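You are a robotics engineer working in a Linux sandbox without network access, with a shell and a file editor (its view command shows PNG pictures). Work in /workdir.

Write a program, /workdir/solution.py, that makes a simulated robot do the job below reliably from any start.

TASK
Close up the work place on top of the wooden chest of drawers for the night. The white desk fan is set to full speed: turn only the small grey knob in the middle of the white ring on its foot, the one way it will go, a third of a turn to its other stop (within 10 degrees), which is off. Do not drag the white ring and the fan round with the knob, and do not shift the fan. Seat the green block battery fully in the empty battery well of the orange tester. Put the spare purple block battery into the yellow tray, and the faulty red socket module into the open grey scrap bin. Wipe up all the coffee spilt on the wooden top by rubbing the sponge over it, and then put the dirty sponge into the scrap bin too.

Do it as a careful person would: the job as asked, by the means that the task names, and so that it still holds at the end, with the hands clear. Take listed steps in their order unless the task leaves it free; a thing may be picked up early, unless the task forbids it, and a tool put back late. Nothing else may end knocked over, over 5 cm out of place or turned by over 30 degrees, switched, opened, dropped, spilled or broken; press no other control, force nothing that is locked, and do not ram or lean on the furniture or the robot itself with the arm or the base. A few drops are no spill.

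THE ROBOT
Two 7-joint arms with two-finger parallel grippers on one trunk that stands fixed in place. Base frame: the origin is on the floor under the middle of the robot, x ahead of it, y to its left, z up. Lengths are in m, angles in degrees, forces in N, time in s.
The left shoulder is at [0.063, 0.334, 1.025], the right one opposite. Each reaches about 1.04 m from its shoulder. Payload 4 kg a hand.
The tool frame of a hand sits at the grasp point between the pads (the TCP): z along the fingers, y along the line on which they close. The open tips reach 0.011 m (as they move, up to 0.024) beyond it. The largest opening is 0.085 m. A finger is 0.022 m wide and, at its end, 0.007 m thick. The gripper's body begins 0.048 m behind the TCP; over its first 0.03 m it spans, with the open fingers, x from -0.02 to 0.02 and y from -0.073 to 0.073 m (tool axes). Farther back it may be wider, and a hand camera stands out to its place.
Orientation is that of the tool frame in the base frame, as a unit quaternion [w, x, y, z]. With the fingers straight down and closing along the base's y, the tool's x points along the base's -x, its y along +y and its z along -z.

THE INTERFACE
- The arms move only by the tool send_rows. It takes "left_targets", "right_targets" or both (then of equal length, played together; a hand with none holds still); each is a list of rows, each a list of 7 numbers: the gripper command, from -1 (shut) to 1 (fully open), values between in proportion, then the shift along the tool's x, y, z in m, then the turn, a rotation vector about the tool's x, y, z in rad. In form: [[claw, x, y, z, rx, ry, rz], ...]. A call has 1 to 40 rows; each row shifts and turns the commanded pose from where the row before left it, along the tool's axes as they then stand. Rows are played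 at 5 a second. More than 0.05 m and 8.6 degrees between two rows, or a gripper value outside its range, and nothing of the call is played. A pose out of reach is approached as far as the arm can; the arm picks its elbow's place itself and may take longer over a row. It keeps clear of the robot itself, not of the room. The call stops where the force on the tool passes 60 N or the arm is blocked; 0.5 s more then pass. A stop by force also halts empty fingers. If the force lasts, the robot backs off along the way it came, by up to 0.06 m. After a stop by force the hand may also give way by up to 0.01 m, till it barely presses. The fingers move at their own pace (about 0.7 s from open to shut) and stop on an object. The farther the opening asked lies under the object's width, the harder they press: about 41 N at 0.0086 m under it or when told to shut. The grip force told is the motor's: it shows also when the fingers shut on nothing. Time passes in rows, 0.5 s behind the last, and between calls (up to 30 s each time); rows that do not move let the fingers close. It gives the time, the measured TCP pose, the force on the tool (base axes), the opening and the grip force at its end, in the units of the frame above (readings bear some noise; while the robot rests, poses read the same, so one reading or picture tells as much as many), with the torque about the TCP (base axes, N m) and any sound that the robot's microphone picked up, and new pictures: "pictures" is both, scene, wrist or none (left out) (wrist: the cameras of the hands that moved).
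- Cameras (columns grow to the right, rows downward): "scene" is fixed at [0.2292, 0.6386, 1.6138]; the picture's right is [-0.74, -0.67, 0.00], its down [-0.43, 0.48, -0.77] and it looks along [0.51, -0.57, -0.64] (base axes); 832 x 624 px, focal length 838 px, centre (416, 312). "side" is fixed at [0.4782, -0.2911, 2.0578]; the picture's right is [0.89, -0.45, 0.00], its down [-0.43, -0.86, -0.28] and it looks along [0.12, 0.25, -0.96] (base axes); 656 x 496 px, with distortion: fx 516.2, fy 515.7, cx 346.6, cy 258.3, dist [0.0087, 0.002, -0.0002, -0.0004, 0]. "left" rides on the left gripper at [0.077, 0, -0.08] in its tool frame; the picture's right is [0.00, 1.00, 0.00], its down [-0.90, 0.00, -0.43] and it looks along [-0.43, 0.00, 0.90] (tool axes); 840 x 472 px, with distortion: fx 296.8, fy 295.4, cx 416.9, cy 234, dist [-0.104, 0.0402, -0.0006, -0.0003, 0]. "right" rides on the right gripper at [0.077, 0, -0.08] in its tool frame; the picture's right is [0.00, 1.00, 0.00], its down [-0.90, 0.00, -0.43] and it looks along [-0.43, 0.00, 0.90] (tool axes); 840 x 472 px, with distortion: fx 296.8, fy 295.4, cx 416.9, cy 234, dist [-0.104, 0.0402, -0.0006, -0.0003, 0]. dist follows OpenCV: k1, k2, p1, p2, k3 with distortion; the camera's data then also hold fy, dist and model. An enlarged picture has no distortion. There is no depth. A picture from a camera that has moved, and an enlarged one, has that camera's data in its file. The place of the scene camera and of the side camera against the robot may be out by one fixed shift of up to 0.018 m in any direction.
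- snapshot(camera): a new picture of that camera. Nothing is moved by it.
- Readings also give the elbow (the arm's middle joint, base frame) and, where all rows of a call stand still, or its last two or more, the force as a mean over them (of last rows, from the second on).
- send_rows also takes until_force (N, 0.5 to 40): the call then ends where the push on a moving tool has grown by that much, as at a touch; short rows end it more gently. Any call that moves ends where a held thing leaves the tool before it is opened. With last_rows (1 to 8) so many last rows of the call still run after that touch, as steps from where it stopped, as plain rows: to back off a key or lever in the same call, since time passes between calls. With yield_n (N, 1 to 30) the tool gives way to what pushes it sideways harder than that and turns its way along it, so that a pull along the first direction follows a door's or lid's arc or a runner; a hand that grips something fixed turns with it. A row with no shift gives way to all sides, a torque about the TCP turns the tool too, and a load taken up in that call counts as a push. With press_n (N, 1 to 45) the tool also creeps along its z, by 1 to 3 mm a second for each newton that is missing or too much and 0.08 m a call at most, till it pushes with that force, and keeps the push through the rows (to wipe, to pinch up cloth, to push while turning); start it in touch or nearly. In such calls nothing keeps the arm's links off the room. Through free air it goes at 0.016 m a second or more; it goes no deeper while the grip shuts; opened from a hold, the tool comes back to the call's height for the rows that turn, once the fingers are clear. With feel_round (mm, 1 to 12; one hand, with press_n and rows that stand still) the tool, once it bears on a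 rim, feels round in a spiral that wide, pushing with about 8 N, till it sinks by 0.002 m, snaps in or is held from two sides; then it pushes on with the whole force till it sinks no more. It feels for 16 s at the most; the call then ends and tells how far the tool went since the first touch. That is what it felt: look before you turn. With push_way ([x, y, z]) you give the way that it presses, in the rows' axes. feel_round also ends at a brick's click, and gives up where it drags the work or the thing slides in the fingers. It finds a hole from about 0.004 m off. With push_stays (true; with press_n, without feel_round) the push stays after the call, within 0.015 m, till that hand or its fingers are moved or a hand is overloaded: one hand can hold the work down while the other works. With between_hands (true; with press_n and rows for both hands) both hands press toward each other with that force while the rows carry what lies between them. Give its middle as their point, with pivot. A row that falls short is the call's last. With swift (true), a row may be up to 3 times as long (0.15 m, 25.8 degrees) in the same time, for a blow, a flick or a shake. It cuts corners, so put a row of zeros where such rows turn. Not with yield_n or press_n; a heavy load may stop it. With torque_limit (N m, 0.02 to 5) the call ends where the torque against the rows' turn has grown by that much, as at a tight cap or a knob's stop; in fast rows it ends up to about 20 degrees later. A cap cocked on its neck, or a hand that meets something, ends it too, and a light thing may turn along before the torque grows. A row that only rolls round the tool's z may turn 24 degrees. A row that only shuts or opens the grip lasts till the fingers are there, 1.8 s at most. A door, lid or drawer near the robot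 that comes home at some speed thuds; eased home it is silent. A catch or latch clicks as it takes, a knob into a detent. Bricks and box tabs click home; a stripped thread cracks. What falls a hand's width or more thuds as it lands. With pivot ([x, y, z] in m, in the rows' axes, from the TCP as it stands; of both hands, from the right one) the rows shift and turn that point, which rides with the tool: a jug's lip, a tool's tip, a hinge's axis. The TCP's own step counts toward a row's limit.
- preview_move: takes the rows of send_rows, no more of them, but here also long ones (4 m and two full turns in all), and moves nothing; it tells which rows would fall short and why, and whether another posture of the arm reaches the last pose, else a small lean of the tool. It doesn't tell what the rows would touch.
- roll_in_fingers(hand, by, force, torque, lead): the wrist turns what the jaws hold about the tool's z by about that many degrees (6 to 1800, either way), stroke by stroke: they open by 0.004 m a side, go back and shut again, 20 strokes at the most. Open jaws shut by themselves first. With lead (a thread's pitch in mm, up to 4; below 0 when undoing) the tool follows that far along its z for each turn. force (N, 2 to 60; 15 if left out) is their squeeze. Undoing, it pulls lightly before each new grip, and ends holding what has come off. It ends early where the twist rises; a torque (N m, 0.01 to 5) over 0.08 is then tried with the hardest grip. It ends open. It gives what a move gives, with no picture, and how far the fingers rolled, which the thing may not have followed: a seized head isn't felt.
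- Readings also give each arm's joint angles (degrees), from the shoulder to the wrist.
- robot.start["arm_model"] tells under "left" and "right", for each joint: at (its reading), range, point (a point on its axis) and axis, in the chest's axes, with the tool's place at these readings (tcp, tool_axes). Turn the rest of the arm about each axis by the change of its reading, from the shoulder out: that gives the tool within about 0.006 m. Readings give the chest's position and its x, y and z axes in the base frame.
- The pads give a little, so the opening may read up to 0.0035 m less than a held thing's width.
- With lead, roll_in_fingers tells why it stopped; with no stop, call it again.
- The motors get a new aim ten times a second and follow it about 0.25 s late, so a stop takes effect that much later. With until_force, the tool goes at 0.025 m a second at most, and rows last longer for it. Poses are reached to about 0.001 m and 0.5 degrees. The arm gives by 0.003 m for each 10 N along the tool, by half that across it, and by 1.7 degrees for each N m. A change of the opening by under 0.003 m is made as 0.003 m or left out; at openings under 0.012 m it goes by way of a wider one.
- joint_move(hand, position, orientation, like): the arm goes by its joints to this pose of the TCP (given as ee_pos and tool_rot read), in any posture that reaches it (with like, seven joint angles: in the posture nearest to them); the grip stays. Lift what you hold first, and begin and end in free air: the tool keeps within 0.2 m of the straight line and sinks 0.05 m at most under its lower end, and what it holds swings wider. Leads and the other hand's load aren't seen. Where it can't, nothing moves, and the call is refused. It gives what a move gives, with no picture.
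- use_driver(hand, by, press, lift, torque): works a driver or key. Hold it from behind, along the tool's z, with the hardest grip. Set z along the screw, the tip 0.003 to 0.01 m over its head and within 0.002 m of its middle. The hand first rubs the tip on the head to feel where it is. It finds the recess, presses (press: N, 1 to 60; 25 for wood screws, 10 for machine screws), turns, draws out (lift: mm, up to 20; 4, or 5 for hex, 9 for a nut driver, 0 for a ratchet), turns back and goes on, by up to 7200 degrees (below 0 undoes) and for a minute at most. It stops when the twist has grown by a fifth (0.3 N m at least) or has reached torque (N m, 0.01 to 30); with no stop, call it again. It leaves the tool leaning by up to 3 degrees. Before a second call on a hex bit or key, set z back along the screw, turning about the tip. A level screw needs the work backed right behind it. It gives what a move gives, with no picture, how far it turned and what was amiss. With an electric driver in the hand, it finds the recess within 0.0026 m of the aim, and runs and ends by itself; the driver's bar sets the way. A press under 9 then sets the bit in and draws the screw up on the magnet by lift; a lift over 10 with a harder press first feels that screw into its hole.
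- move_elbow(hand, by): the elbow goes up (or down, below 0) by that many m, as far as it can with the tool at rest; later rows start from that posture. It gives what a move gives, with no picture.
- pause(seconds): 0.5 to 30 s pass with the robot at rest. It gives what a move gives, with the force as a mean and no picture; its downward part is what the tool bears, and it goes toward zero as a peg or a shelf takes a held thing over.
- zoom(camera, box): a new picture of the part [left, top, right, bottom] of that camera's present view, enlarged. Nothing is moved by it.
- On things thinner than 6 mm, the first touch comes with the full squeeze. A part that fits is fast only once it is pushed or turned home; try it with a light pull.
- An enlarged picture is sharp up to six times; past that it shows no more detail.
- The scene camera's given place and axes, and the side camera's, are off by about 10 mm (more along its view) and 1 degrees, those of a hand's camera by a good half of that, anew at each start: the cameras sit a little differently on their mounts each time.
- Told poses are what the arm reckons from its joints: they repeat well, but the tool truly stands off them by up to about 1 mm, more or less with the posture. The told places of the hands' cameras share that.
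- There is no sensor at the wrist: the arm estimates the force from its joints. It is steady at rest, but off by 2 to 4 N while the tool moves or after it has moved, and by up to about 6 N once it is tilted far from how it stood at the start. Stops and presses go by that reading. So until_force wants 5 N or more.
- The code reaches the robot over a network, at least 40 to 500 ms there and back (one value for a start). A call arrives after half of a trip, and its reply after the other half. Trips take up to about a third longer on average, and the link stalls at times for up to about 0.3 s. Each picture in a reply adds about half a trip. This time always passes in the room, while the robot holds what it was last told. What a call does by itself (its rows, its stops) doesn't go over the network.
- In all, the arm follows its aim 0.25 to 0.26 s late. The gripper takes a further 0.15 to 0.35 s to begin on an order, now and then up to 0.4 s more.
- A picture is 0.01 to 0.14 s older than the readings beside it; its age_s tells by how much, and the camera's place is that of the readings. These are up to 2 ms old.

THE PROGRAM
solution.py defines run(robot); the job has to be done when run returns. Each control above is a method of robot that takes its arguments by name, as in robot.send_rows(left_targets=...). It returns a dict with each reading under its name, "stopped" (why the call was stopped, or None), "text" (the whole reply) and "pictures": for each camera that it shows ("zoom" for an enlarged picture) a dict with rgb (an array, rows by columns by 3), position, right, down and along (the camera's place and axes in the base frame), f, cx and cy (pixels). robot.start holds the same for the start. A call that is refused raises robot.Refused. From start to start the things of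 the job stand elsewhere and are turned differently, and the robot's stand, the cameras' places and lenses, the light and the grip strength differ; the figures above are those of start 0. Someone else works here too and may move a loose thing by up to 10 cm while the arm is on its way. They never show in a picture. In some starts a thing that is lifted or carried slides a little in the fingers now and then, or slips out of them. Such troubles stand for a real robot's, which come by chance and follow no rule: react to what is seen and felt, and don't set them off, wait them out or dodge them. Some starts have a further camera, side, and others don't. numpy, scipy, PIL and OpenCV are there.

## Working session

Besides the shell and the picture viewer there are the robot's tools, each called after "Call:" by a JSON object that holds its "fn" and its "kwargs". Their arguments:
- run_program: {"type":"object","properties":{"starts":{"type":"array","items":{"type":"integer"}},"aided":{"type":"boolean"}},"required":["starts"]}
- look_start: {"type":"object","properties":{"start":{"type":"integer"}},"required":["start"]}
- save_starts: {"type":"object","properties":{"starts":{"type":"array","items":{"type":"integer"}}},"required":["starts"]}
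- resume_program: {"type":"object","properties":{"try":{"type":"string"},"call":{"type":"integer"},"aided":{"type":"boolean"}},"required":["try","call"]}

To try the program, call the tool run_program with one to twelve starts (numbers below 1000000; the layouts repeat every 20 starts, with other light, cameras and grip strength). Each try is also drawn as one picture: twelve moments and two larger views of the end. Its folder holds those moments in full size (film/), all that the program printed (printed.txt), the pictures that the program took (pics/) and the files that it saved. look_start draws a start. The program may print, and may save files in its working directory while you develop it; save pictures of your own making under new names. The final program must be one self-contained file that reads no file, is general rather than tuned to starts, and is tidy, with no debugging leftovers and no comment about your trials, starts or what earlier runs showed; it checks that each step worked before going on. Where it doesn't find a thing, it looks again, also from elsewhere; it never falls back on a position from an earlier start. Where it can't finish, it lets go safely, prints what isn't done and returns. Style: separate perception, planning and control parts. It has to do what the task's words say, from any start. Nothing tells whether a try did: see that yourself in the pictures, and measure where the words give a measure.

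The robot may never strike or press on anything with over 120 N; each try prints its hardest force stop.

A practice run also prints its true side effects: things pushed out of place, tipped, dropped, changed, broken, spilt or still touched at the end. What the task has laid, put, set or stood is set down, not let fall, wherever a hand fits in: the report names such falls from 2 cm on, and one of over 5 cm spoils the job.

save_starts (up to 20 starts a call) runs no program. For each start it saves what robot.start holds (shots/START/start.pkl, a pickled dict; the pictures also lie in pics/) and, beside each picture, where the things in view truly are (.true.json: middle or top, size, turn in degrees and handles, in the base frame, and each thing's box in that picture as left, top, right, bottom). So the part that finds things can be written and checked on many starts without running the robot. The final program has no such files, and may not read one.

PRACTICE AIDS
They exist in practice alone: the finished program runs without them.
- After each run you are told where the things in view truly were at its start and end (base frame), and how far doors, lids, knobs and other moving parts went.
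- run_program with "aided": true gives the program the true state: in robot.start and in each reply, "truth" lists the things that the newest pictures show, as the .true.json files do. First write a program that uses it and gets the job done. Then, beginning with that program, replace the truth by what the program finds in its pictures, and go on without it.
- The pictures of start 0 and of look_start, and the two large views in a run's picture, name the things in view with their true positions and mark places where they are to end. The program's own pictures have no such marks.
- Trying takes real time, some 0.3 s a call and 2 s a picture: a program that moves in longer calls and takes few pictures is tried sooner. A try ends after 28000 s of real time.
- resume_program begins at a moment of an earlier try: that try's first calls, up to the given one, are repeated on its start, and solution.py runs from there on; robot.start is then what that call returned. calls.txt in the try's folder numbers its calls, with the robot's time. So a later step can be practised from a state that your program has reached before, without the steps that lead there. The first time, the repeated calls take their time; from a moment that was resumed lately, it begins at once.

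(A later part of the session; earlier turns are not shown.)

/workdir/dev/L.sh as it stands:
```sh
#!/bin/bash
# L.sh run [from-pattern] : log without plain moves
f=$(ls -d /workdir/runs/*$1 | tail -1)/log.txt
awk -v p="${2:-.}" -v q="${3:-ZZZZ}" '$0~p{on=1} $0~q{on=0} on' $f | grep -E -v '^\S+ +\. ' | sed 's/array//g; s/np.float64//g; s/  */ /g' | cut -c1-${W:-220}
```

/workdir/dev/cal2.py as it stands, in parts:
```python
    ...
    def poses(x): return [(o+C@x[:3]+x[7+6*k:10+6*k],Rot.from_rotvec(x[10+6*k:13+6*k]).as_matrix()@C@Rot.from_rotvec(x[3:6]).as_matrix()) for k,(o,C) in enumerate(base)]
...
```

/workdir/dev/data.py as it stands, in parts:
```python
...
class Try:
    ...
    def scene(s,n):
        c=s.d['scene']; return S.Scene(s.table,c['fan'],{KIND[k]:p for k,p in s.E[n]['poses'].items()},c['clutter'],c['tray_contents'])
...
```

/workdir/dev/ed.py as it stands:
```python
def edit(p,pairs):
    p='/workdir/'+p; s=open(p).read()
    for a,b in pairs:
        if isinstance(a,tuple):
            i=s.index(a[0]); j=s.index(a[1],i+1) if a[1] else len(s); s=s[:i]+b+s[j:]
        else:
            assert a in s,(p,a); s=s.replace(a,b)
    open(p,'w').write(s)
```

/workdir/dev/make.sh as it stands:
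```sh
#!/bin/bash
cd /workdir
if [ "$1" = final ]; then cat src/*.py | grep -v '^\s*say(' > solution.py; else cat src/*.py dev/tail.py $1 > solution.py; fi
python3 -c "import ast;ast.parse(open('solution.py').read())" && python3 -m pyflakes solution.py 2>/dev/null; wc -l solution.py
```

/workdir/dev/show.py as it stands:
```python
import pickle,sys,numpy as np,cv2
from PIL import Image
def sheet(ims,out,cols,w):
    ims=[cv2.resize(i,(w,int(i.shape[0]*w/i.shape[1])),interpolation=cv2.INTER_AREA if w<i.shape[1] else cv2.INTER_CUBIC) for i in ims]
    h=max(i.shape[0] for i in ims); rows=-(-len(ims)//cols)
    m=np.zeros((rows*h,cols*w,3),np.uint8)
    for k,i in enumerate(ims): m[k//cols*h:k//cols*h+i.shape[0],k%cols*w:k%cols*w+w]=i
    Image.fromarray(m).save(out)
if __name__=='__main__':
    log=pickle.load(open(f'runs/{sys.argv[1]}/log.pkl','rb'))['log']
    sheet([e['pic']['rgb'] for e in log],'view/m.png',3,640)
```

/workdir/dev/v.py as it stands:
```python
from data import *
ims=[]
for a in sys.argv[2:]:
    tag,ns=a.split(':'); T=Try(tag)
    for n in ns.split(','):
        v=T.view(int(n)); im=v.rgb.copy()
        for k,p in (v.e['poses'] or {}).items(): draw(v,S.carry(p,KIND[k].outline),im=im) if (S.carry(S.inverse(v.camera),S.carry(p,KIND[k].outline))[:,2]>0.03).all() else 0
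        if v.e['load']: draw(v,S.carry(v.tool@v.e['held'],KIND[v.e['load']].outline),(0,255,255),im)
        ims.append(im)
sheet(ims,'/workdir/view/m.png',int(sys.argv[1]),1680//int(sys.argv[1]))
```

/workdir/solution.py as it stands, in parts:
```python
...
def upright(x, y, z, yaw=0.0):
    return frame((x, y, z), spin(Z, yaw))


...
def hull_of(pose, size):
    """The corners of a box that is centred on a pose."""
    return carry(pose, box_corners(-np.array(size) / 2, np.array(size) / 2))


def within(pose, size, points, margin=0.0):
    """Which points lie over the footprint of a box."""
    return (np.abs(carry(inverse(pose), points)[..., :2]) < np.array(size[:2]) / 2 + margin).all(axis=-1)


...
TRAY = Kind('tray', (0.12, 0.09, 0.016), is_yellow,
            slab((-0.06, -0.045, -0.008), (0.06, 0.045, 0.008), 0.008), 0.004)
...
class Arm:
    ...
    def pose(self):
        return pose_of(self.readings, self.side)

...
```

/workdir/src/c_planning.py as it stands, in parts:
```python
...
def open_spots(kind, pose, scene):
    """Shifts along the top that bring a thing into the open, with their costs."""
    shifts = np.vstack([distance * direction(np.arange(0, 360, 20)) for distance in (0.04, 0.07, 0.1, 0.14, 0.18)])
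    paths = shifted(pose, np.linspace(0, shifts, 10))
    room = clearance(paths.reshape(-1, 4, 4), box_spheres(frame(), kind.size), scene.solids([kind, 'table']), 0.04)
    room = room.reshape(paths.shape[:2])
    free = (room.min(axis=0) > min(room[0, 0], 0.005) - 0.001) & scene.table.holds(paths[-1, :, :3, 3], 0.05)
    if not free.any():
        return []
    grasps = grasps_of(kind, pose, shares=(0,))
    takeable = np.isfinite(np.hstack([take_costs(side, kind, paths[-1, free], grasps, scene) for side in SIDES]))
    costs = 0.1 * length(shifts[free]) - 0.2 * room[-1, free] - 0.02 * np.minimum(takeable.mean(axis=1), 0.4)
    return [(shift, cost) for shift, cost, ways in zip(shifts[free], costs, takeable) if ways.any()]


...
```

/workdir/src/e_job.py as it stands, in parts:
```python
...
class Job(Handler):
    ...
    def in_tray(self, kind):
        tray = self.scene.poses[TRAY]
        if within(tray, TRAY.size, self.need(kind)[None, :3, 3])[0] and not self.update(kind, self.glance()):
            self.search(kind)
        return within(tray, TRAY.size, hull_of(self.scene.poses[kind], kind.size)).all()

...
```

```bash
cd /workdir/dev; cat > /tmp/e1.py <<'EOF'
from ed import edit
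edit('src/e_job.py',[("""        return within(tray, TRAY.size, hull_of(self.scene.poses[kind], kind.size)).all()""",
"""        return within(tray, TRAY.size, hull_of(self.scene.poses[kind], kind.size), 0.005).all()""")])
edit('src/c_planning.py',[('''    """Shifts along the top that bring a thing into the open, with their costs."""
''','''    """Shifts along the top that bring a thing into the open, with their costs; none would get it out of the tray."""
    if TRAY in scene.poses and within(scene.poses[TRAY], TRAY.size, pose[:3, 3]):
        return []
''')])
EOF
cp /tmp/e1.py ./_e1.py; python3 _e1.py; rm _e1.py; cd ..; cat dev/x_drop.py; dev/make.sh dev/x_drop.py; python3 - <<'EOF'
import sys; sys.path.insert(0,'/workdir')
import solution as S, numpy as np
print(S.within(S.upright(0,0,0), S.TRAY.size, np.array([0.01,0.01,0.0])), S.within(S.upright(0,0,0), S.TRAY.size, np.array([0.1,0.01,0.0])))
EOF
grep -n "survey tray\|seen tray" runs/046_start122/log.txt | head
```

```text
_play = Arm.play; DROPPED = set(); RNG = {}
def _dropping(self, poses, **options):
    rng = RNG.setdefault(0, np.random.default_rng(int(abs(self.robot.start['pictures']['left']['f']) * 1000)))
    if self.load and self.load not in DROPPED and not options and len(poses) > 4 and self.aim[2, 3] > 0.885 and rng.random() < 0.7:
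        kind = self.load; DROPPED.add(kind); k = min(int(rng.integers(0, max(1, (len(poses) - 2) * (0.75 if kind in (MODULE, SPONGE) else 1)))), 36)
        rows = self.rows(poses[:k + 3]); key = self.side + '_targets'
        for r in rows[key][k:]: r[0] = min(r[0] + 0.5, 1.0)
        self.readings.update(self.robot.send_rows(**rows)); self.aim = poses[:k + 3][-1]
        self.load = None; self.send([self.aim]); say('DROP', kind.name, self.pose[:3, 3])
        raise Slipped('test')
    return _play(self, poses, **options)
Arm.play = _dropping
def _run(robot):
    job = Job(robot); job.survey()
    for step in (job.seat_battery, job.store_spare, job.scrap_module, job.wipe_up_coffee, job.scrap_sponge):
        say('=====', step.__name__); fault = carry_out(robot, job, step)
        if fault:
            print('Not done', step.__name__, repr(fault)); carry_out(robot, job, job.regroup); carry_out(robot, job, job.free_hands)
    job.stand_clear()
2692 solution.py
[ True] [False]
15:[60|29] survey tray ('err', array([0.8, 0.6, 0.1]), 0.1, 'tilt', 0)
```

```bash
cd /workdir; sed -i 's/within(scene.poses\[TRAY\], TRAY.size, pose\[:3, 3\]):/within(scene.poses[TRAY], TRAY.size, pose[None, :3, 3])[0]:/' src/c_planning.py; grep -n "none would get" -A2 src/c_planning.py; dev/make.sh dev/x_drop.py
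```

```text
706:    """Shifts along the top that bring a thing into the open, with their costs; none would get it out of the tray."""
707-    if TRAY in scene.poses and within(scene.poses[TRAY], TRAY.size, pose[None, :3, 3])[0]:
708-        return []
2692 solution.py
```

Call:
{"fn": "run_program", "kwargs": {"starts": [122,133,135,136,137,138,139,140], "aided": true}}

```text
start 122: the program ran to its end; ended at 686 s after 421 calls; force stops 0; side effects: none; picture: runs/047_start122/film.png
truly, at the start (base frame, m): desk fan speed dial middle [0.747, -0.413, 0.887], turned to 120.0 degrees (shut 0.0, open 120.0); block battery middle [0.617, -0.373, 0.848], turned -159.0 degrees; battery well top [0.731, -0.115, 0.86], turned 180.0 degrees; block battery middle [0.778, -0.237, 0.848], turned -23.0 degrees; parts tray middle [0.89, -0.07, 0.848], turned -90.0 degrees; socket module middle [0.612, 0.055, 0.849], turned -114.0 degrees; scrap bin middle [0.916, 0.137, 0.902], turned 4.0 degrees; sponge middle [0.629, 0.271, 0.856]
truly, at the end (base frame, m): desk fan speed dial middle [0.747, -0.413, 0.887], turned to 120.0 degrees (shut 0.0, open 120.0); block battery middle [0.728, -0.114, 0.868], turned 179.0 degrees; battery well top [0.728, -0.116, 0.86], turned 179.0 degrees; block battery middle [0.885, -0.065, 0.855], turned -82.0 degrees; parts tray middle [0.89, -0.07, 0.848], turned -90.0 degrees; socket module middle [0.958, 0.116, 0.853], turned 10.0 degrees; scrap bin middle [0.916, 0.137, 0.902], turned 4.0 degrees; sponge middle [0.936, 0.153, 0.869]; desk fan vanes middle [0.775, -0.42, 1.105], turned to 2956928.5 degrees (shut 0.0, open 180.0); kitchen scale tare button middle [0.634, 0.415, 0.859], slid to -0.0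 (shut 0.0, open 0.002); kitchen scale middle [0.72, 0.47, 0.849], turned -90.0 degrees; desk fan middle [0.815, -0.431, 1.039], turned -105.0 degrees; tester switch middle [0.672, -0.074, 0.881], slid to 0.0 (shut 0.0, open 0.016)
truly, parts that move: desk fan speed dial turns from 0 (shut) to 120 (open) degrees: 120 at the start, 120 to 120 on the way, 120 at the end; desk fan vanes turns from 0 (shut) to 180 (open) degrees: 108693 at the start, 108693 to 2.95693e+06 on the way, 2.95693e+06 at the end; tester switch slides from 0 (shut) to 16 (open) mm: 0 at the start, 0 to 0 on the way, 0 at the end; kitchen scale tare button slides from 0 (shut) to 2 (open) mm: -0 at the start, -0 to -0 on the way, -0 at the end; top left drawer unit drawer slides from 0 (shut) to 353 (open) mm: 0 at the start, 0 to 0 on the way, 0 at the end; silver terminal screw turns from 0 (shut) to 720 (open) degrees: 0 at the start, 0 to 0 on the way, 0 at the end; brass terminal screw turns from 0 (shut) to 720 (open) degrees: 0 at the start, 0 to 0 on the way, 0 at the end; top right drawer unit drawer slides from 0 (shut) to 353 (open) mm: 0 at the start, 0 to 0 on the way, 0 at the end
Not done store_spare Trouble('the purple battery was not found')

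start 133: the program ran to its end; ended at 395 s after 329 calls; force stops 0; side effects: red module was dropped, not set down; socket module was let fall 17 cm into its place; picture: runs/047_start133/film.png
truly, at the start (base frame, m): desk fan speed dial middle [0.697, -0.363, 0.887], turned to 120.0 degrees (shut 0.0, open 120.0); block battery middle [0.668, -0.175, 0.848], turned -19.0 degrees; battery well top [0.681, -0.065, 0.86], turned 180.0 degrees; block battery middle [0.742, -0.187, 0.848], turned -18.0 degrees; parts tray middle [0.84, -0.02, 0.848], turned -90.0 degrees; socket module middle [0.655, 0.079, 0.849], turned 106.0 degrees; scrap bin middle [0.868, 0.231, 0.902], turned -6.0 degrees; sponge middle [0.687, 0.357, 0.856]; tester switch middle [0.624, -0.024, 0.881], slid to 0.0 (shut 0.0, open 0.016); continuity tester middle [0.65, -0.04, 0.861], turned 180.0 degrees; kitchen scale tare button middle [0.584, 0.465, 0.859], slid to -0.0 (shut 0.0, open 0.002)
truly, at the end (base frame, m): desk fan speed dial middle [0.697, -0.363, 0.887], turned to 120.0 degrees (shut 0.0, open 120.0); block battery middle [0.678, -0.065, 0.868], turned 180.0 degrees; battery well top [0.679, -0.066, 0.86], turned 179.0 degrees; block battery middle [0.835, -0.017, 0.853], turned 156.0 degrees; parts tray middle [0.84, -0.021, 0.848], turned -90.0 degrees; socket module middle [0.819, 0.246, 0.853], turned 106.0 degrees; scrap bin middle [0.868, 0.231, 0.902], turned -6.0 degrees; sponge middle [0.881, 0.224, 0.868]; desk fan vanes middle [0.724, -0.371, 1.105], turned to 1733719.8 degrees (shut 0.0, open 180.0); kitchen scale tare button middle [0.584, 0.465, 0.859], slid to -0.0 (shut 0.0, open 0.002); desk fan middle [0.765, -0.382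, 1.039], turned -105.0 degrees; kitchen scale middle [0.67, 0.52, 0.849], turned -90.0 degrees; brass terminal screw middle [0.819, 0.263, 0.862], turned to 0.0 degrees (shut 0.0, open 720.0)
truly, parts that move: desk fan speed dial turns from 0 (shut) to 120 (open) degrees: 120 at the start, 120 to 120 on the way, 120 at the end; tester switch slides from 0 (shut) to 16 (open) mm: 0 at the start, 0 to 0 on the way, 0 at the end; kitchen scale tare button slides from 0 (shut) to 2 (open) mm: -0 at the start, -0 to -0 on the way, -0 at the end; desk fan vanes turns from 0 (shut) to 180 (open) degrees: 110588 at the start, 110588 to 1.73372e+06 on the way, 1.73372e+06 at the end; brass terminal screw turns from 0 (shut) to 720 (open) degrees: 0 at the start, 0 to 0 on the way, 0 at the end; silver terminal screw turns from 0 (shut) to 720 (open) degrees: 0 at the start, 0 to 0 on the way, 0 at the end; top left drawer unit drawer slides from 0 (shut) to 353 (open) mm: 0 at the start, 0 to 0 on the way, 0 at the end; top right drawer unit drawer slides from 0 (shut) to 353 (open) mm: 0 at the start, 0 to 0 on the way, 0 at the end

start 135: the program ran to its end; ended at 459 s after 299 calls; force stops 0; side effects: none; picture: runs/047_start135/film.png
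truly, at the start (base frame, m): desk fan speed dial middle [0.697, -0.413, 0.887], turned to 120.0 degrees (shut 0.0, open 120.0); block battery middle [0.562, -0.379, 0.848], turned -86.0 degrees; battery well top [0.681, -0.115, 0.86], turned 180.0 degrees; block battery middle [0.737, -0.224, 0.848], turned 168.0 degrees; parts tray middle [0.84, -0.07, 0.848], turned -90.0 degrees; socket module middle [0.597, 0.179, 0.849], turned 106.0 degrees; scrap bin middle [0.849, 0.175, 0.902], turned -13.0 degrees; sponge middle [0.685, 0.294, 0.856]; kitchen scale tare button middle [0.584, 0.415, 0.859], slid to -0.0 (shut 0.0, open 0.002); tester switch middle [0.624, -0.074, 0.881], slid to 0.0 (shut 0.0, open 0.016)
truly, at the end (base frame, m): desk fan speed dial middle [0.697, -0.413, 0.887], turned to 120.0 degrees (shut 0.0, open 120.0); block battery middle [0.677, -0.115, 0.868], turned 180.0 degrees; battery well top [0.677, -0.116, 0.86], turned 179.0 degrees; block battery middle [0.849, -0.05, 0.85], turned 17.0 degrees; parts tray middle [0.842, -0.07, 0.848], turned -90.0 degrees; socket module middle [0.89, 0.193, 0.853], turned 118.0 degrees; scrap bin middle [0.849, 0.175, 0.902], turned -13.0 degrees; sponge middle [0.853, 0.16, 0.869]; desk fan vanes middle [0.724, -0.421, 1.105], turned to 2003570.3 degrees (shut 0.0, open 180.0); kitchen scale tare button middle [0.584, 0.415, 0.859], slid to -0.0 (shut 0.0, open 0.002); desk fan middle [0.765, -0.432, 1.039], turned -105.0 degrees; kitchen scale middle [0.67, 0.47, 0.849], turned -90.0 degrees; tester switch middle [0.621, -0.074, 0.881], slid to 0.0 (shut 0.0, open 0.016); continuity tester middle [0.647, -0.09, 0.861], turned 179.0 degrees
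truly, parts that move: desk fan speed dial turns from 0 (shut) to 120 (open) degrees: 120 at the start, 120 to 120 on the way, 120 at the end; kitchen scale tare button slides from 0 (shut) to 2 (open) mm: -0 at the start, -0 to -0 on the way, -0 at the end; tester switch slides from 0 (shut) to 16 (open) mm: 0 at the start, 0 to 0 on the way, 0 at the end; desk fan vanes turns from 0 (shut) to 180 (open) degrees: 108861 at the start, 108861 to 2.00357e+06 on the way, 2.00357e+06 at the end; top left drawer unit drawer slides from 0 (shut) to 353 (open) mm: 0 at the start, 0 to 0 on the way, 0 at the end; silver terminal screw turns from 0 (shut) to 720 (open) degrees: 0 at the start, 0 to 0 on the way, -0 at the end; brass terminal screw turns from 0 (shut) to 720 (open) degrees: 0 at the start, 0 to 0 on the way, -0 at the end; top right drawer unit drawer slides from 0 (shut) to 353 (open) mm: 0 at the start, 0 to 0 on the way, 0 at the end

start 136: the program ran to its end; ended at 448 s after 308 calls; force stops 0; side effects: sponge was let fall 3 cm into its place; picture: runs/047_start136/film.png
truly, at the start (base frame, m): desk fan speed dial middle [0.697, -0.413, 0.887], turned to 120.0 degrees (shut 0.0, open 120.0); block battery middle [0.579, -0.288, 0.848], turned -99.0 degrees; battery well top [0.681, -0.115, 0.86], turned 180.0 degrees; block battery middle [0.703, -0.209, 0.848], turned 9.0 degrees; parts tray middle [0.84, -0.07, 0.848], turned -90.0 degrees; socket module middle [0.839, 0.035, 0.849], turned 44.0 degrees; scrap bin middle [0.892, 0.216, 0.902], turned 3.0 degrees; sponge middle [0.668, 0.289, 0.856]
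truly, at the end (base frame, m): desk fan speed dial middle [0.697, -0.413, 0.887], turned to 120.0 degrees (shut 0.0, open 120.0); block battery middle [0.678, -0.116, 0.868], turned -180.0 degrees; battery well top [0.678, -0.116, 0.86], turned 179.0 degrees; block battery middle [0.846, -0.039, 0.85], turned -67.0 degrees; parts tray middle [0.84, -0.07, 0.848], turned -90.0 degrees; socket module middle [0.893, 0.177, 0.854], turned 16.0 degrees; scrap bin middle [0.892, 0.216, 0.902], turned 3.0 degrees; sponge middle [0.899, 0.23, 0.86]; desk fan vanes middle [0.725, -0.42, 1.105], turned to 1959050.2 degrees (shut 0.0, open 180.0); kitchen scale tare button middle [0.584, 0.415, 0.859], slid to -0.0 (shut 0.0, open 0.002); desk fan middle [0.765, -0.431, 1.039], turned -105.0 degrees; kitchen scale middle [0.67, 0.47, 0.849], turned -90.0 degrees; tester switch middle [0.622, -0.074, 0.881], slid to 0.0 (shut 0.0, open 0.016); continuity tester middle [0.648, -0.09, 0.861], turned 179.0 degrees
truly, parts that move: desk fan speed dial turns from 0 (shut) to 120 (open) degrees: 120 at the start, 120 to 120 on the way, 120 at the end; desk fan vanes turns from 0 (shut) to 180 (open) degrees: 109409 at the start, 109409 to 1.95905e+06 on the way, 1.95905e+06 at the end; tester switch slides from 0 (shut) to 16 (open) mm: 0 at the start, 0 to 0 on the way, 0 at the end; kitchen scale tare button slides from 0 (shut) to 2 (open) mm: -0 at the start, -0 to -0 on the way, -0 at the end; top left drawer unit drawer slides from 0 (shut) to 353 (open) mm: 0 at the start, 0 to 0 on the way, 0 at the end; silver terminal screw turns from 0 (shut) to 720 (open) degrees: 0 at the start, 0 to 0 on the way, 0 at the end; brass terminal screw turns from 0 (shut) to 720 (open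) degrees: 0 at the start, 0 to 0 on the way, 0 at the end; top right drawer unit drawer slides from 0 (shut) to 353 (open) mm: 0 at the start, 0 to 0 on the way, 0 at the end

start 137: the program ran to its end; ended at 524 s after 399 calls; force stops 0; side effects: block battery on the floor; picture: runs/047_start137/film.png
truly, at the start (base frame, m): desk fan speed dial middle [0.697, -0.413, 0.887], turned to 120.0 degrees (shut 0.0, open 120.0); block battery middle [0.561, -0.359, 0.848], turned 66.0 degrees; battery well top [0.681, -0.115, 0.86], turned 180.0 degrees; block battery middle [0.59, -0.29, 0.848], turned -103.0 degrees; parts tray middle [0.84, -0.07, 0.848], turned -90.0 degrees; socket module middle [0.566, 0.066, 0.849], turned -32.0 degrees; scrap bin middle [0.884, 0.142, 0.902], turned -173.0 degrees; sponge middle [0.621, 0.285, 0.856]; tester switch middle [0.624, -0.074, 0.881], slid to 0.0 (shut 0.0, open 0.016)
truly, at the end (base frame, m): desk fan speed dial middle [0.697, -0.413, 0.887], turned to 120.0 degrees (shut 0.0, open 120.0); block battery middle [-0.072, -0.511, 0.013], turned -77.0 degrees; battery well top [0.681, -0.115, 0.86], turned 180.0 degrees; block battery middle [0.853, -0.095, 0.85], turned 45.0 degrees; parts tray middle [0.844, -0.07, 0.848], turned -88.0 degrees; socket module middle [0.915, 0.125, 0.853], turned -41.0 degrees; scrap bin middle [0.884, 0.142, 0.902], turned -173.0 degrees; sponge middle [0.896, 0.166, 0.87]; desk fan vanes middle [0.724, -0.421, 1.105], turned to 2277116.4 degrees (shut 0.0, open 180.0); kitchen scale tare button middle [0.584, 0.415, 0.859], slid to -0.0 (shut 0.0, open 0.002); desk fan middle [0.765, -0.432, 1.039], turned -105.0 degrees; kitchen scale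 middle [0.67, 0.47, 0.849], turned -90.0 degrees; tester switch middle [0.624, -0.074, 0.881], slid to 0.0 (shut 0.0, open 0.016); continuity tester middle [0.65, -0.09, 0.861], turned 180.0 degrees
truly, parts that move: desk fan speed dial turns from 0 (shut) to 120 (open) degrees: 120 at the start, 120 to 120 on the way, 120 at the end; tester switch slides from 0 (shut) to 16 (open) mm: 0 at the start, 0 to 0 on the way, 0 at the end; desk fan vanes turns from 0 (shut) to 180 (open) degrees: 107556 at the start, 107556 to 2.27712e+06 on the way, 2.27712e+06 at the end; kitchen scale tare button slides from 0 (shut) to 2 (open) mm: -0 at the start, -0 to -0 on the way, -0 at the end; top left drawer unit drawer slides from 0 (shut) to 353 (open) mm: 0 at the start, 0 to 0 on the way, 0 at the end; brass terminal screw turns from 0 (shut) to 720 (open) degrees: 0 at the start, 0 to 0 on the way, 0 at the end; silver terminal screw turns from 0 (shut) to 720 (open) degrees: 0 at the start, 0 to 0 on the way, 0 at the end; top right drawer unit drawer slides from 0 (shut) to 353 (open) mm: 0 at the start, 0 to 0 on the way, 0 at the end
Not done seat_battery Trouble('the green battery was not found')

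start 138: the program ran to its end; ended at 373 s after 252 calls; force stops 0; side effects: none; picture: runs/047_start138/film.png
truly, at the start (base frame, m): desk fan speed dial middle [0.697, -0.463, 0.887], turned to 120.0 degrees (shut 0.0, open 120.0); block battery middle [0.599, -0.277, 0.848], turned -121.0 degrees; battery well top [0.681, -0.165, 0.86], turned 180.0 degrees; block battery middle [0.681, -0.264, 0.848], turned 49.0 degrees; parts tray middle [0.84, -0.12, 0.848], turned -90.0 degrees; socket module middle [0.754, -0.139, 0.849], turned 89.0 degrees; scrap bin middle [0.815, 0.131, 0.902], turned 1.0 degrees; sponge middle [0.624, 0.26, 0.856]; desk fan vanes middle [0.724, -0.471, 1.105], turned to 47680.5 degrees (shut 0.0, open 180.0); tester switch middle [0.624, -0.124, 0.881], slid to 0.0 (shut 0.0, open 0.016); continuity tester middle [0.65, -0.14, 0.861], turned 180.0 degrees
truly, at the end (base frame, m): desk fan speed dial middle [0.697, -0.463, 0.887], turned to 120.0 degrees (shut 0.0, open 120.0); block battery middle [0.678, -0.166, 0.868], turned 179.0 degrees; battery well top [0.679, -0.166, 0.86], turned 179.0 degrees; block battery middle [0.821, -0.124, 0.85], turned -92.0 degrees; parts tray middle [0.84, -0.121, 0.848], turned -90.0 degrees; socket module middle [0.834, 0.15, 0.853], turned 41.0 degrees; scrap bin middle [0.815, 0.131, 0.902], turned 1.0 degrees; sponge middle [0.825, 0.106, 0.87]; desk fan vanes middle [0.724, -0.471, 1.105], turned to 1613725.3 degrees (shut 0.0, open 180.0); kitchen scale tare button middle [0.584, 0.365, 0.859], slid to -0.0 (shut 0.0, open 0.002); kitchen scale middle [0.67, 0.42, 0.849], turned -90.0 degrees; desk fan middle [0.764, -0.482, 1.039], turned -105.0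 degrees; tester switch middle [0.622, -0.124, 0.881], slid to 0.0 (shut 0.0, open 0.016); continuity tester middle [0.648, -0.14, 0.861], turned 179.0 degrees
truly, parts that move: desk fan speed dial turns from 0 (shut) to 120 (open) degrees: 120 at the start, 120 to 120 on the way, 120 at the end; desk fan vanes turns from 0 (shut) to 180 (open) degrees: 47680.5 at the start, 47680.5 to 1.61373e+06 on the way, 1.61373e+06 at the end; tester switch slides from 0 (shut) to 16 (open) mm: 0 at the start, 0 to 0 on the way, 0 at the end; kitchen scale tare button slides from 0 (shut) to 2 (open) mm: -0 at the start, -0 to -0 on the way, -0 at the end; top left drawer unit drawer slides from 0 (shut) to 353 (open) mm: 0 at the start, 0 to 0 on the way, 0 at the end; brass terminal screw turns from 0 (shut) to 720 (open) degrees: 0 at the start, 0 to 0 on the way, 0 at the end; silver terminal screw turns from 0 (shut) to 720 (open) degrees: 0 at the start, 0 to 0 on the way, 0 at the end; top right drawer unit drawer slides from 0 (shut) to 353 (open) mm: 0 at the start, 0 to 0 on the way, 0 at the end

start 139: the program ran to its end; ended at 551 s after 315 calls; force stops 0; side effects: none; picture: runs/047_start139/film.png
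truly, at the start (base frame, m): desk fan speed dial middle [0.697, -0.463, 0.887], turned to 120.0 degrees (shut 0.0, open 120.0); block battery middle [0.571, -0.319, 0.848], turned -153.0 degrees; battery well top [0.681, -0.165, 0.86], turned 180.0 degrees; block battery middle [0.633, -0.25, 0.848], turned 88.0 degrees; parts tray middle [0.84, -0.12, 0.848], turned -90.0 degrees; socket module middle [0.946, -0.032, 0.849], turned 142.0 degrees; scrap bin middle [0.908, 0.217, 0.902], turned -5.0 degrees; sponge middle [0.634, 0.243, 0.856]
truly, at the end (base frame, m): desk fan speed dial middle [0.697, -0.463, 0.887], turned to 120.0 degrees (shut 0.0, open 120.0); block battery middle [0.678, -0.166, 0.868], turned 180.0 degrees; battery well top [0.678, -0.166, 0.86], turned 179.0 degrees; block battery middle [0.829, -0.152, 0.85], turned -147.0 degrees; parts tray middle [0.84, -0.12, 0.848], turned -90.0 degrees; socket module middle [0.945, 0.215, 0.854], turned 12.0 degrees; scrap bin middle [0.909, 0.217, 0.902], turned -5.0 degrees; sponge middle [0.917, 0.236, 0.874]; desk fan vanes middle [0.724, -0.471, 1.105], turned to 2388584.5 degrees (shut 0.0, open 180.0); kitchen scale tare button middle [0.584, 0.365, 0.859], slid to -0.0 (shut 0.0, open 0.002); kitchen scale middle [0.67, 0.42, 0.849], turned -90.0 degrees; desk fan middle [0.764, -0.482, 1.039], turned -105.0 degrees; tester switch middle [0.622, -0.124, 0.881], slid to 0.0 (shut 0.0, open 0.016); continuity tester middle [0.648, -0.141, 0.861], turned 179.0 degrees
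truly, parts that move: desk fan speed dial turns from 0 (shut) to 120 (open) degrees: 120 at the start, 120 to 120 on the way, 120 at the end; desk fan vanes turns from 0 (shut) to 180 (open) degrees: 109030 at the start, 109030 to 2.38858e+06 on the way, 2.38858e+06 at the end; tester switch slides from 0 (shut) to 16 (open) mm: 0 at the start, 0 to 0 on the way, 0 at the end; kitchen scale tare button slides from 0 (shut) to 2 (open) mm: -0 at the start, -0 to -0 on the way, -0 at the end; top left drawer unit drawer slides from 0 (shut) to 353 (open) mm: 0 at the start, 0 to 0 on the way, 0 at the end; brass terminal screw turns from 0 (shut) to 720 (open) degrees: 0 at the start, 0 to 0 on the way, -0 at the end; silver terminal screw turns from 0 (shut) to 720 (open) degrees: 0 at the start, 0 to 0 on the way, -0 at the end; top right drawer unit drawer slides from 0 (shut) to 353 (open) mm: 0 at the start, 0 to 0 on the way, 0 at the end

start 140: the program ran to its end; ended at 360 s after 279 calls; force stops 0; side effects: red module was dropped, not set down; socket module was let fall 17 cm into its place; picture: runs/047_start140/film.png
truly, at the start (base frame, m): desk fan speed dial middle [0.697, -0.413, 0.887], turned to 120.0 degrees (shut 0.0, open 120.0); block battery middle [0.578, -0.325, 0.848], turned 152.0 degrees; battery well top [0.681, -0.115, 0.86], turned 180.0 degrees; block battery middle [0.761, -0.237, 0.848], turned 14.0 degrees; parts tray middle [0.84, -0.07, 0.848], turned -90.0 degrees; socket module middle [0.596, 0.055, 0.849], turned -31.0 degrees; scrap bin middle [0.868, 0.187, 0.902], turned -162.0 degrees; sponge middle [0.671, 0.314, 0.856]; tester switch middle [0.624, -0.074, 0.881], slid to 0.0 (shut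 0.0, open 0.016)
truly, at the end (base frame, m): desk fan speed dial middle [0.697, -0.413, 0.887], turned to 120.0 degrees (shut 0.0, open 120.0); block battery middle [0.679, -0.115, 0.868], turned 179.0 degrees; battery well top [0.679, -0.116, 0.86], turned 179.0 degrees; block battery middle [0.81, -0.079, 0.85], turned 100.0 degrees; parts tray middle [0.836, -0.07, 0.848], turned -90.0 degrees; socket module middle [0.881, 0.198, 0.853], turned -32.0 degrees; scrap bin middle [0.868, 0.187, 0.902], turned -162.0 degrees; sponge middle [0.876, 0.195, 0.879]; desk fan vanes middle [0.724, -0.421, 1.105], turned to 1586971.1 degrees (shut 0.0, open 180.0); kitchen scale tare button middle [0.584, 0.415, 0.859], slid to -0.0 (shut 0.0, open 0.002); desk fan middle [0.765, -0.432, 1.039], turned -105.0 degrees; kitchen scale middle [0.67, 0.47, 0.849], turned -90.0 degrees; tester switch middle [0.623, -0.074, 0.881], slid to 0.0 (shut 0.0, open 0.016); continuity tester middle [0.649, -0.09, 0.861], turned 179.0 degrees
truly, parts that move: desk fan speed dial turns from 0 (shut) to 120 (open) degrees: 120 at the start, 120 to 120 on the way, 120 at the end; tester switch slides from 0 (shut) to 16 (open) mm: 0 at the start, 0 to 0 on the way, 0 at the end; desk fan vanes turns from 0 (shut) to 180 (open) degrees: 107682 at the start, 107682 to 1.58697e+06 on the way, 1.58697e+06 at the end; kitchen scale tare button slides from 0 (shut) to 2 (open) mm: -0 at the start, -0 to -0 on the way, -0 at the end; top left drawer unit drawer slides from 0 (shut) to 353 (open) mm: 0 at the start, 0 to 0 on the way, 0 at the end; silver terminal screw turns from 0 (shut) to 720 (open) degrees: 0 at the start, 0 to 0 on the way, 0 at the end; brass terminal screw turns from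 0 (shut) to 720 (open) degrees: 0 at the start, 0 to 0 on the way, 0 at the end; top right drawer unit drawer slides from 0 (shut) to 353 (open) mm: 0 at the start, 0 to 0 on the way, 0 at the end
```

```bash
cd /workdir; W=150 dev/L.sh 047_start122 | sed -n '/===== store_spare/,/===== scrap_module/p' | head -30; echo; W=170 dev/L.sh 047_start137 | sed -n '/===== seat_battery/,/search green battery 2/p' | head -40;  grep -B12 "DROP green" runs/047_start137/log.txt | cut -c1-150
```

```text
[162|102] ===== store_spare
[162|102] plan purple battery IntoTray right w26 p45 sk0 L45 c13 f0 at [ 0.893 -0.101 0.872]
[168|106] relocate purple battery 1.0 (([-0.1, -1.8, 0. ]), ([ 0. , 0. , -0.2]))
[168|106] seen purple battery ('err', ([-1.9, 0.7, 0.6]), 0.4, 'tilt', 0)
[170|108] relocate purple battery 0.9 (([ 0.7, -0.4, 0. ]), ([ 0. , 0. , -0.5]))
[170|108] seen purple battery ('err', ([-2. , 0.8, 0.6]), 0.4, 'tilt', 0)
[173|110] relocate purple battery 0.9 (([ 0.7, -0.4, 0. ]), ([ 0. , 0. , -1.9]))
[173|110] seen purple battery ('err', ([-1.5, 0.3, 0.6]), 0.7, 'tilt', 0)
[184|116] DROP purple battery [ 0.8592 -0.1271 0.9448]
[184|117] SLIP purple battery {'centre': [0.885, -0.065, 0.855], 'yaw': -82.0, 'tilt': 90, 'foot_top_z': [0.842, 0.868]}
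[191|122] search purple battery 1 False
[196|126] search purple battery 2 False
[200|129] search purple battery 3 False
[208|133] search purple battery 4 False
[213|136] search purple battery 5 False
[219|140] search purple battery 6 False
[224|143] search purple battery 7 False
[230|146] search purple battery 8 False
[236|150] search purple battery 9 False
[244|153] search purple battery 10 False
[252|159] search purple battery 11 False
[258|162] search purple battery 12 False
[258|162] TROUBLE the purple battery was not found
[266|166] search purple battery 1 False
[269|169] search purple battery 2 False
[273|172] search purple battery 3 False
[277|175] search purple battery 4 False
[282|178] search purple battery 5 False
[287|181] search purple battery 6 False
[291|184] search purple battery 7 False

[51|30] ===== seat_battery
[51|30] plan green battery IntoWell right w26 p0 sk0 L0 c4 f0 at [ 0.682 -0.116 0.903]
[64|33] relocate green battery 1.0 (([0.7, 0.5, 0. ]), ([ 0. , 0. , -0.2]))
[64|33] seen green battery ('err', ([-0.3, -1.1, 0.8]), -0.2, 'tilt', 0)
[65|35] relocate green battery 0.9 (([0.8, 0.8, 0. ]), ([0., 0., 0.]))
[65|35] seen green battery ('err', ([ 0.1, -0.9, 0.8]), 0.2, 'tilt', 0)
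[68|37] relocate green battery 0.8 (([0.3, 0.8, 0. ]), ([ 0. , 0. , -0.2]))
[68|37] seen green battery ('err', ([-0.1, -0.8, 0.8]), 0.2, 'tilt', 0)
[76|45] DROP green battery [ 0.5699 -0.319 0.9518]
[76|46] SLIP green battery {'centre': [0.59, -0.29, 0.848], 'yaw': -103.0, 'tilt': 0, 'foot_top_z': [0.84, 0.857]}
[80|50] search green battery 1 False
[84|53] search green battery 2 False
[64|33] seen green battery ('err', array([-0.3, -1.1,  0.8]), -0.2, 'tilt', 0)
[65|34]    . send r 3 [ 0.5599 -0.36    0.9029] [   3   34   10   88   -7   59 -105] [0.2, 2.8, -1.1] 0.0464 0.0 
[65|35]    relocate green battery 0.9 (array([0.8, 0.8, 0. ]), array([0., 0., 0.]))
[65|35] seen green battery ('err', array([ 0.1, -0.9,  0.8]), 0.2, 'tilt', 0)
[68|36]    . send r 8 [ 0.5604 -0.3595  0.8722] [   3   36   10   90   -7   54 -104] [-0.8, 2.0, -0.7] 0.046 0.1 
[68|37]    relocate green battery 0.8 (array([0.3, 0.8, 0. ]), array([ 0. ,  0. , -0.2]))
[68|37] seen green battery ('err', array([-0.1, -0.8,  0.8]), 0.2, 'tilt', 0)
[70|38]    . send r 1 [ 0.5604 -0.3595  0.8727] [   3   36   10   90   -7   55 -104] [-0.7, 2.1, -0.7] 0.026 31.1 
[71|41]    . send r 3 [ 0.5599 -0.3597  0.8847] [   3   35   10   90   -7   56 -104] [-0.4, 2.8, -1.1] 0.026 31.0 
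[73|42]    . send r 4 [ 0.5603 -0.3599  0.9152] [   3   33   11   87   -7   61 -105] [-0.8, 1.9, -0.2] 0.026 30.8 
[75|44]    . send r 6 [ 0.5698 -0.3191  0.9517] [  5  31   7  82  -4  67 -93] [-0.5, 1.6, -0.4] 0.0388 0.0  thud
[76|45]    . send r 1 [ 0.5699 -0.319   0.9518] [  5  31   7  82  -4  67 -93] [-0.6, 1.6, -0.4] 0.0181 0.0 
[76|45] DROP green battery [ 0.5699 -0.319   0.9518]
```

```bash
cd /workdir; python3 dev/v.py 2 047_start122:122,126,129,133 2>&1 | tail -3; sed -n '1,70p' src/b2_things.py
```

```text
# ---- Silhouettes and models ----

BEARINGS = direction(np.arange(48) * 7.5)[:, :2]


def slab(low, high, rounding=0.0):
    """Outline points of a box whose upright edges are rounded."""
    inset = np.array([rounding, rounding, 0.0])
    corners = box_corners(low + inset, high - inset)
    outward = heading(np.sign(corners - corners.mean(axis=0)))
    return (corners[:, None] + rounding * direction(outward[:, None] + (-45, -15, 15, 45))).reshape(-1, 3)


def line(start, end):
    """An edge of a model, as three short pieces of eight points each."""
    return np.linspace(start, end, 28)[2:-2].reshape(3, 8, 3)


def rectangle(low, high, height):
    corners = box_corners((*low, height), (*high, height))[[0, 2, 6, 4]]
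    return np.vstack([line(a, b) for a, b in zip(corners, np.roll(corners, -1, axis=0))])


def ring(radius, height):
    return circle(radius, height, 128).reshape(16, 8, 3)


@dataclass(frozen=True, eq=False)
class Kind:
    """What a thing looks like. Its frame lies in the middle of its bounding box."""
    name: str
    size: tuple
    colour: object
    outline: np.ndarray
    tolerance: float = 0.003


def apart_from(view, mask):
    """For each pixel, about how far it lies from a mask, measured on the top."""
    solid = cv2.morphologyEx(mask.astype(np.uint8), cv2.MORPH_OPEN, np.ones((3, 3)))
    return cv2.distanceTransform(1 - solid, cv2.DIST_L2, 3) * (view.eye[2] - TABLE_GUESS) / view.focal[0]


def with_label(colour):
    """A battery's colour together with its white print and its dark faces."""
    def mask(view):
        apart = apart_from(view, colour(view))
        shaded = (view.val < 0.22) | (view.val < 0.45) & ~hue_in(view, 12, 60)
        return colour(view) | (apart < 0.013) & (view.sat < 0.22) | (apart < 0.024) & shaded
    return mask


def with_plate(view):
    """The module's red together with the white plate that lies between its ends underneath."""
    between = apart_from(view, apart_from(view, is_red(view)) > 0.03) > 0.03
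    return is_red(view) | between & (view.sat < 0.3) & (view.val > 0.3)


def with_panel(view):
    """The tester's orange together with its black panel."""
    return is_orange(view) | is_black(view) & (apart_from(view, is_orange(view) & (view.val > 0.55)) < 0.06)


BATTERY_SIZE = (0.048, 0.026, 0.017)
BATTERY_BODY = slab((-0.0215, -0.013, -0.0085), (0.024, 0.013, 0.0085), 0.0015)
BATTERY_EDGES = np.vstack([rectangle((-0.021, -0.0127), (0.0237, 0.0127), 0.0083),
                           line((-0.0103, -0.012, 0.0085), (-0.0103, 0.012, 0.0085))])
BATTERY_BAND = slab((-0.02, -0.009, 0.0085), (-0.014, 0.009, 0.0085), 0.002)
```

View /workdir/view/m.png

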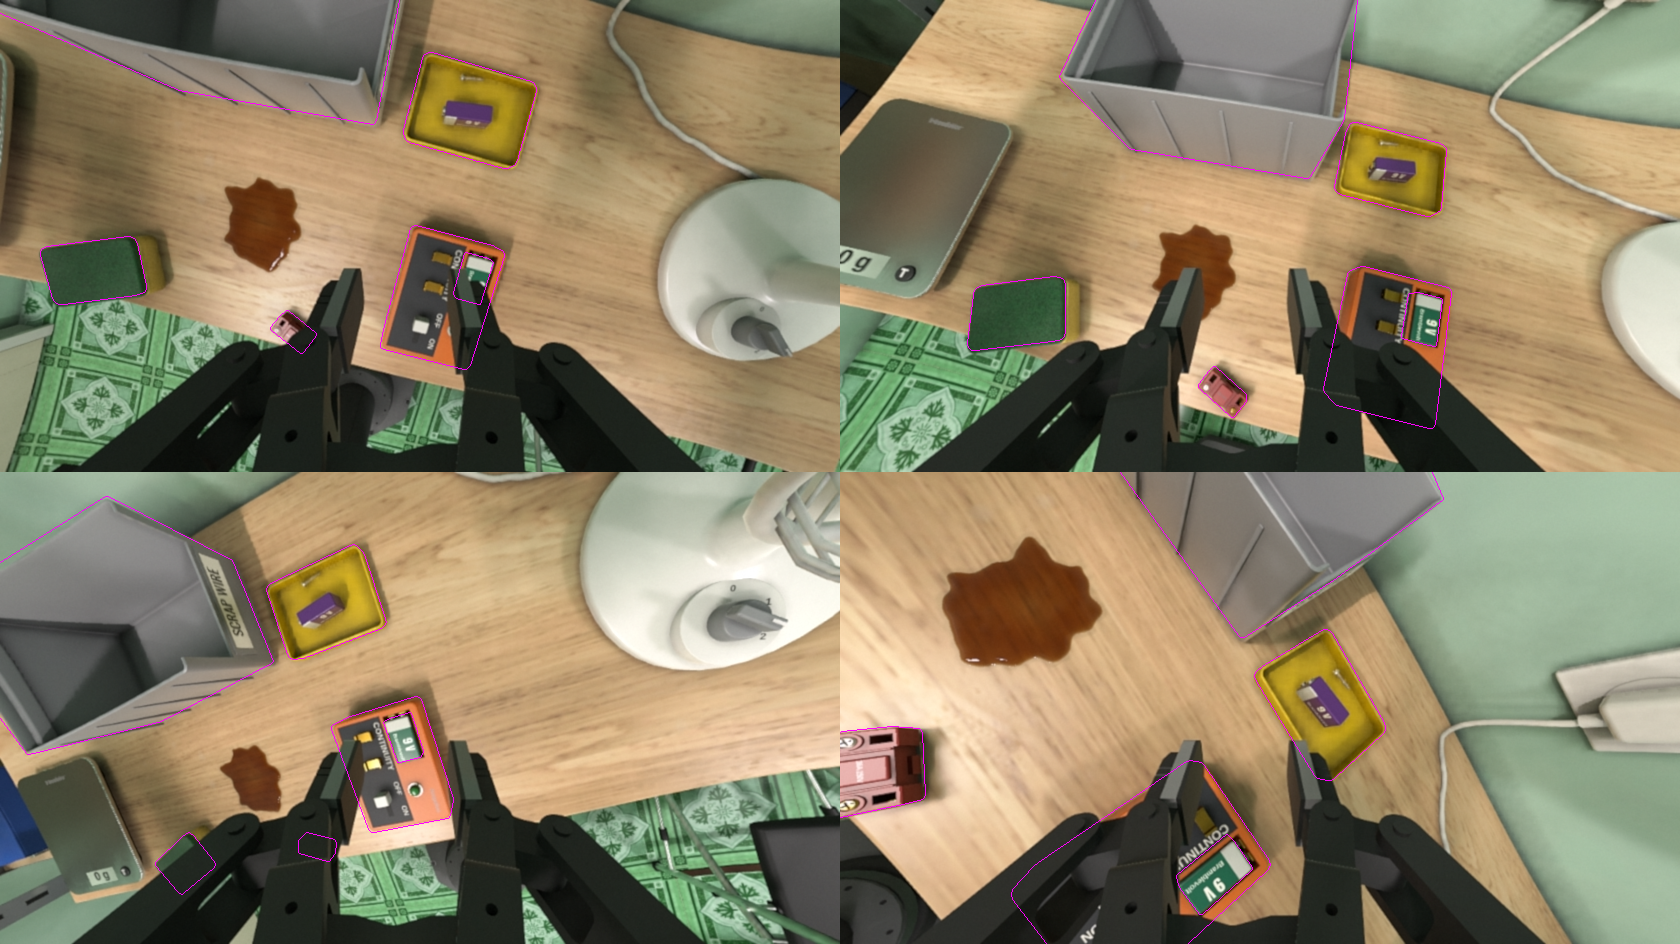

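```bash
cd /workdir; cat dev/data.py | head -70; grep -n "^def sights_of" -A75 src/b2_things.py
```

```text
import pickle,glob,sys,os,time,numpy as np,importlib,cv2
np.set_printoptions(suppress=True,linewidth=200)
sys.path.insert(0,'/workdir/dev')
from show import sheet
def build():
    src=''.join(open(f).read() for f in sorted(glob.glob('/workdir/src/*.py')))
    open('/workdir/dev/built.py','w').write(src); return src
build()
import built as S
S.say=lambda *a:None; S.delta=S.versus=S.describe=S.true_low=S.true_held=lambda *a:None
RUNS=sorted(glob.glob('/workdir/runs/009_*')+glob.glob('/workdir/runs/010_*'))
def load(run,cal=True):
    d=pickle.load(open(run+'/log.pkl','rb')); M={h:S.Mount(d['start'],h) for h in('left','right')}
    if cal and os.path.exists(run+'/cal.pkl'):
        c=pickle.load(open(run+'/cal.pkl','rb'))
        for h in M: M[h].pose=c[h]
        d['z']=c['z']
    V=[];g=None
    for e in d['log']:
        v=S.View(e['pic'],e['pos'],M[e['side']],S.hand_outline(e['w']),gains=g if e['tag'].endswith('z') else None); g=v.gains; v.tag=e['tag']; v.truth=e['truth']; V.append(v)
    T={}
    for e in [d['start']]+d['log']:
        for t in e['truth'] or []: T.setdefault((t['name'],tuple(np.round(t.get('centre',t.get('top')),2))),t)
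    d.update(M=M,V=V,T=list(T.values())); return d
def tr(d,name): return [t for t in d['T'] if t['name'].endswith(name)]
KIND={k.name:k for k in (S.GREEN,S.PURPLE,S.MODULE,S.SPONGE,S.TRAY,S.TESTER,S.BIN)}
TN={'green battery':'block battery','purple battery':'block battery','red module':'socket module','sponge':'sponge','tray':'parts tray','scrap bin':'scrap bin','tester':'continuity tester'}
class Try:
    def __init__(s,tag):
        s.dir=sorted(glob.glob(f'/workdir/runs/*{tag}'))[-1]; d=s.d=pickle.load(open(s.dir+'/log.pkl','rb'))
        s.M={h:S.Mount(d['start'],h) for h in('left','right')}
        for h in s.M: s.M[h].pose=d['mounts'][h]
        s.E={e['n']:e for e in d['pics']}; s.table=S.Table(**d['scene']['table']); s.name=s.dir[-12:]
    def view(s,n):
        e=s.E[n]; v=S.View({**e['pic'],'rgb':cv2.imdecode(e['pic']['rgb'],1)},e['pos'],s.M[e['side']],e.get('hidden') or S.hand_outline(e['w']),e['gains']); v.e=e; v.n=n; return v
    def scene(s,n):
        c=s.d['scene']; return S.Scene(s.table,c['fan'],{KIND[k]:p for k,p in s.E[n]['poses'].items()},c['clutter'],c['tray_contents'])
    def truth(s,n,kind,near):
        ts=s.E[n]['truth'].get(TN[kind.name],[]); return min(ts,key=lambda t:S.length(np.array(t['centre'])-near),default=None)
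    def find(s,word):
        import re
        return [int(re.match(r'\[\d+\|(\d+)\]',l).group(1)) for l in open(s.dir+'/log.txt') if re.search(word,l)]
def draw(v,pts,col=(255,0,255),im=None):
    im=v.rgb.copy() if im is None else im
    h=cv2.convexHull(v.pixels(pts).astype(np.int32)); cv2.polylines(im,[h],True,col,1); return im
337:def sights_of(kind, views, table, others):
338-    """Each view with its mask of a thing's colour and the part in which that mask counts."""
339-    alike = {GREEN: SPONGE, OVERTURNED[SPONGE]: TRAY}.get(kind)
340-    if alike in others:
341-        views = [view.without([hull_of(others[alike], alike.size)]) for view in views]
342-    known = [table.seen_in(view) | (kind is BIN) for view in views]
343-    return [(view, kind.colour(view) & where, where) for view, where in zip(views, known)]
344-
345-
346-def unblocked(sights, spot, others):
347-    return [(view.without(in_front(view, spot, others)), mask, known) for view, mask, known in sights]
348-
349-
350-def hollowness(kind, pose, sights):
351-    """The share of a thing's outline in which the views do not show its colour."""
352-    shown = [mask[view.region(carry(pose, kind.outline)) & (view.open > 0) & known] for view, mask, known in sights]
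353-    return 1 - np.concatenate(shown + [[False]]).mean()
354-
355-
356-def locate(kind, views, table, others, tumbled=False):
357-    """Finds a thing on the top; others holds the poses of the other things."""
358-    sights = sights_of(kind, views, table, others)
359-    grid = table.grid(kind.size[2] / 2 + kind.outline[:, 2].mean(), 0.003)
360-    span = np.sqrt(kind.size[0] * kind.size[1])
361-    score = votes([sight[0] for sight in sights], [sight[1] for sight in sights], grid)
362-    spots = peaks(cv2.GaussianBlur(score, (0, 0), span / 4 / 0.003), grid, 0.25, span)
363-    faces = [spin(X, 180.0 * (kind in OVERTURNED.values()))]
364-    if tumbled and kind is not SPONGE:
365-        faces += [spin(X, 90.0), spin(Y, 90.0)]
366-    results = []
367-    for spot in spots:
368-        clear = unblocked(sights, spot, others)
369-        for face, level in itertools.product(faces, levels_under(spot, table, {} if kind in CONTAINERS else others)):
370-            guesses = [resting(kind, spot, level, spin(Z, yaw) @ face) for yaw in (0, 45, 90, 135)]
371-            pose, misfit = refine(kind, clear, guesses)
372-            hollow = max(hollowness(kind, pose, clear) - (0.0 if kind is BIN else 0.35), 0.0)
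373-            results.append((pose, misfit + 0.01 * hollow + 0.0004 * (face is not faces[0])))
374-    pose, misfit = min(results, key=lambda result: result[1], default=(None, np.inf))
375-    if misfit < kind.tolerance:
376-        return sharpen(kind, tell_ends(kind, pose, views), views)
377-    return locate(OVERTURNED[kind], views, table, others, True) if tumbled and kind in OVERTURNED else None
378-
379-
380-def relocate(kind, views, table, others, pose):
381-    """The pose of a thing that still lies about as expected, or else None."""
382-    kind = OVERTURNED.get(kind, kind) if pose[2, 2] < 0.9 else kind
383-    sights = unblocked(sights_of(kind, views, table, others), pose[:3, 3], others)
384-    found, misfit = refine(kind, sights, [pose], (0.008, 0.005))
385-    say('   relocate', kind.name, round(misfit * 1000, 1), delta(found, pose))
386-    if misfit > kind.tolerance or differ(found, pose, 0.012, 15.0):
387-        return None
388-    return pose if kind is BIN else sharpen(kind, tell_ends(kind, found, views) if kind is GREEN else found, views)
389-
390-
391-def lies_in_bin(kind, view, pose):
392-    """Whether a view shows a thing's colour low down in the bin."""
393-    half = np.array(BIN.size) / 2
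394-    opening, bottom = (view.region(carry(pose, box_corners((*-half[:2], low), (*half[:2], high))))
395-                       for low, high in ((half[2], half[2]), (-half[2], 0.0)))
396-    coloured = is_red(view) & (view.sat > 0.4) & (view.val > 0.1) if kind is MODULE else is_sponge(view)
397-    pixels = cv2.erode((opening & bottom & coloured & (view.open > 0)).astype(np.uint8), np.ones((3, 3))).sum()
398-    area = pixels * (length(pose[:3, 3] - half[2] * Z - view.eye) / view.focal[0]) ** 2
399-    say('   in bin', kind.name, round(area / (kind.size[1] * kind.size[2]), 2))
400-    return area > 0.25 * kind.size[1] * kind.size[2]
401-
402-
403-def sponge_rides_along(before, after, resting):
404-    """Whether the sponge has come up with the hand: it looks too large, or keeps its place in two views."""
405-    by_fingers = before.region(carry(before.tool, box_corners((-0.06, -0.045, 0.015), (0.06, 0.045, 0.05))))
406-    pixels = (is_sponge(after) & by_fingers & (after.open > 0)).sum()
407-    area = pixels * (length(resting - after.eye) / after.focal[0]) ** 2
408-    points = resting + level_grid(0.0, 0.002, ((-0.16, 0.16), (-0.16, 0.16)))
409-    shown = before.shows(points) & after.shows(points) & (before.sample(by_fingers.astype(np.uint8), points) > 0)
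410-    first, second = (gaussian_filter(np.log((view.colour[..., 1] + 10) / (view.colour[..., 2] + 10)), 2.0)
411-                     for view in (before, after))
412-    riding, staying = (np.square(before.sample(first, points) - view.sample(second, points))[shown].sum()
```

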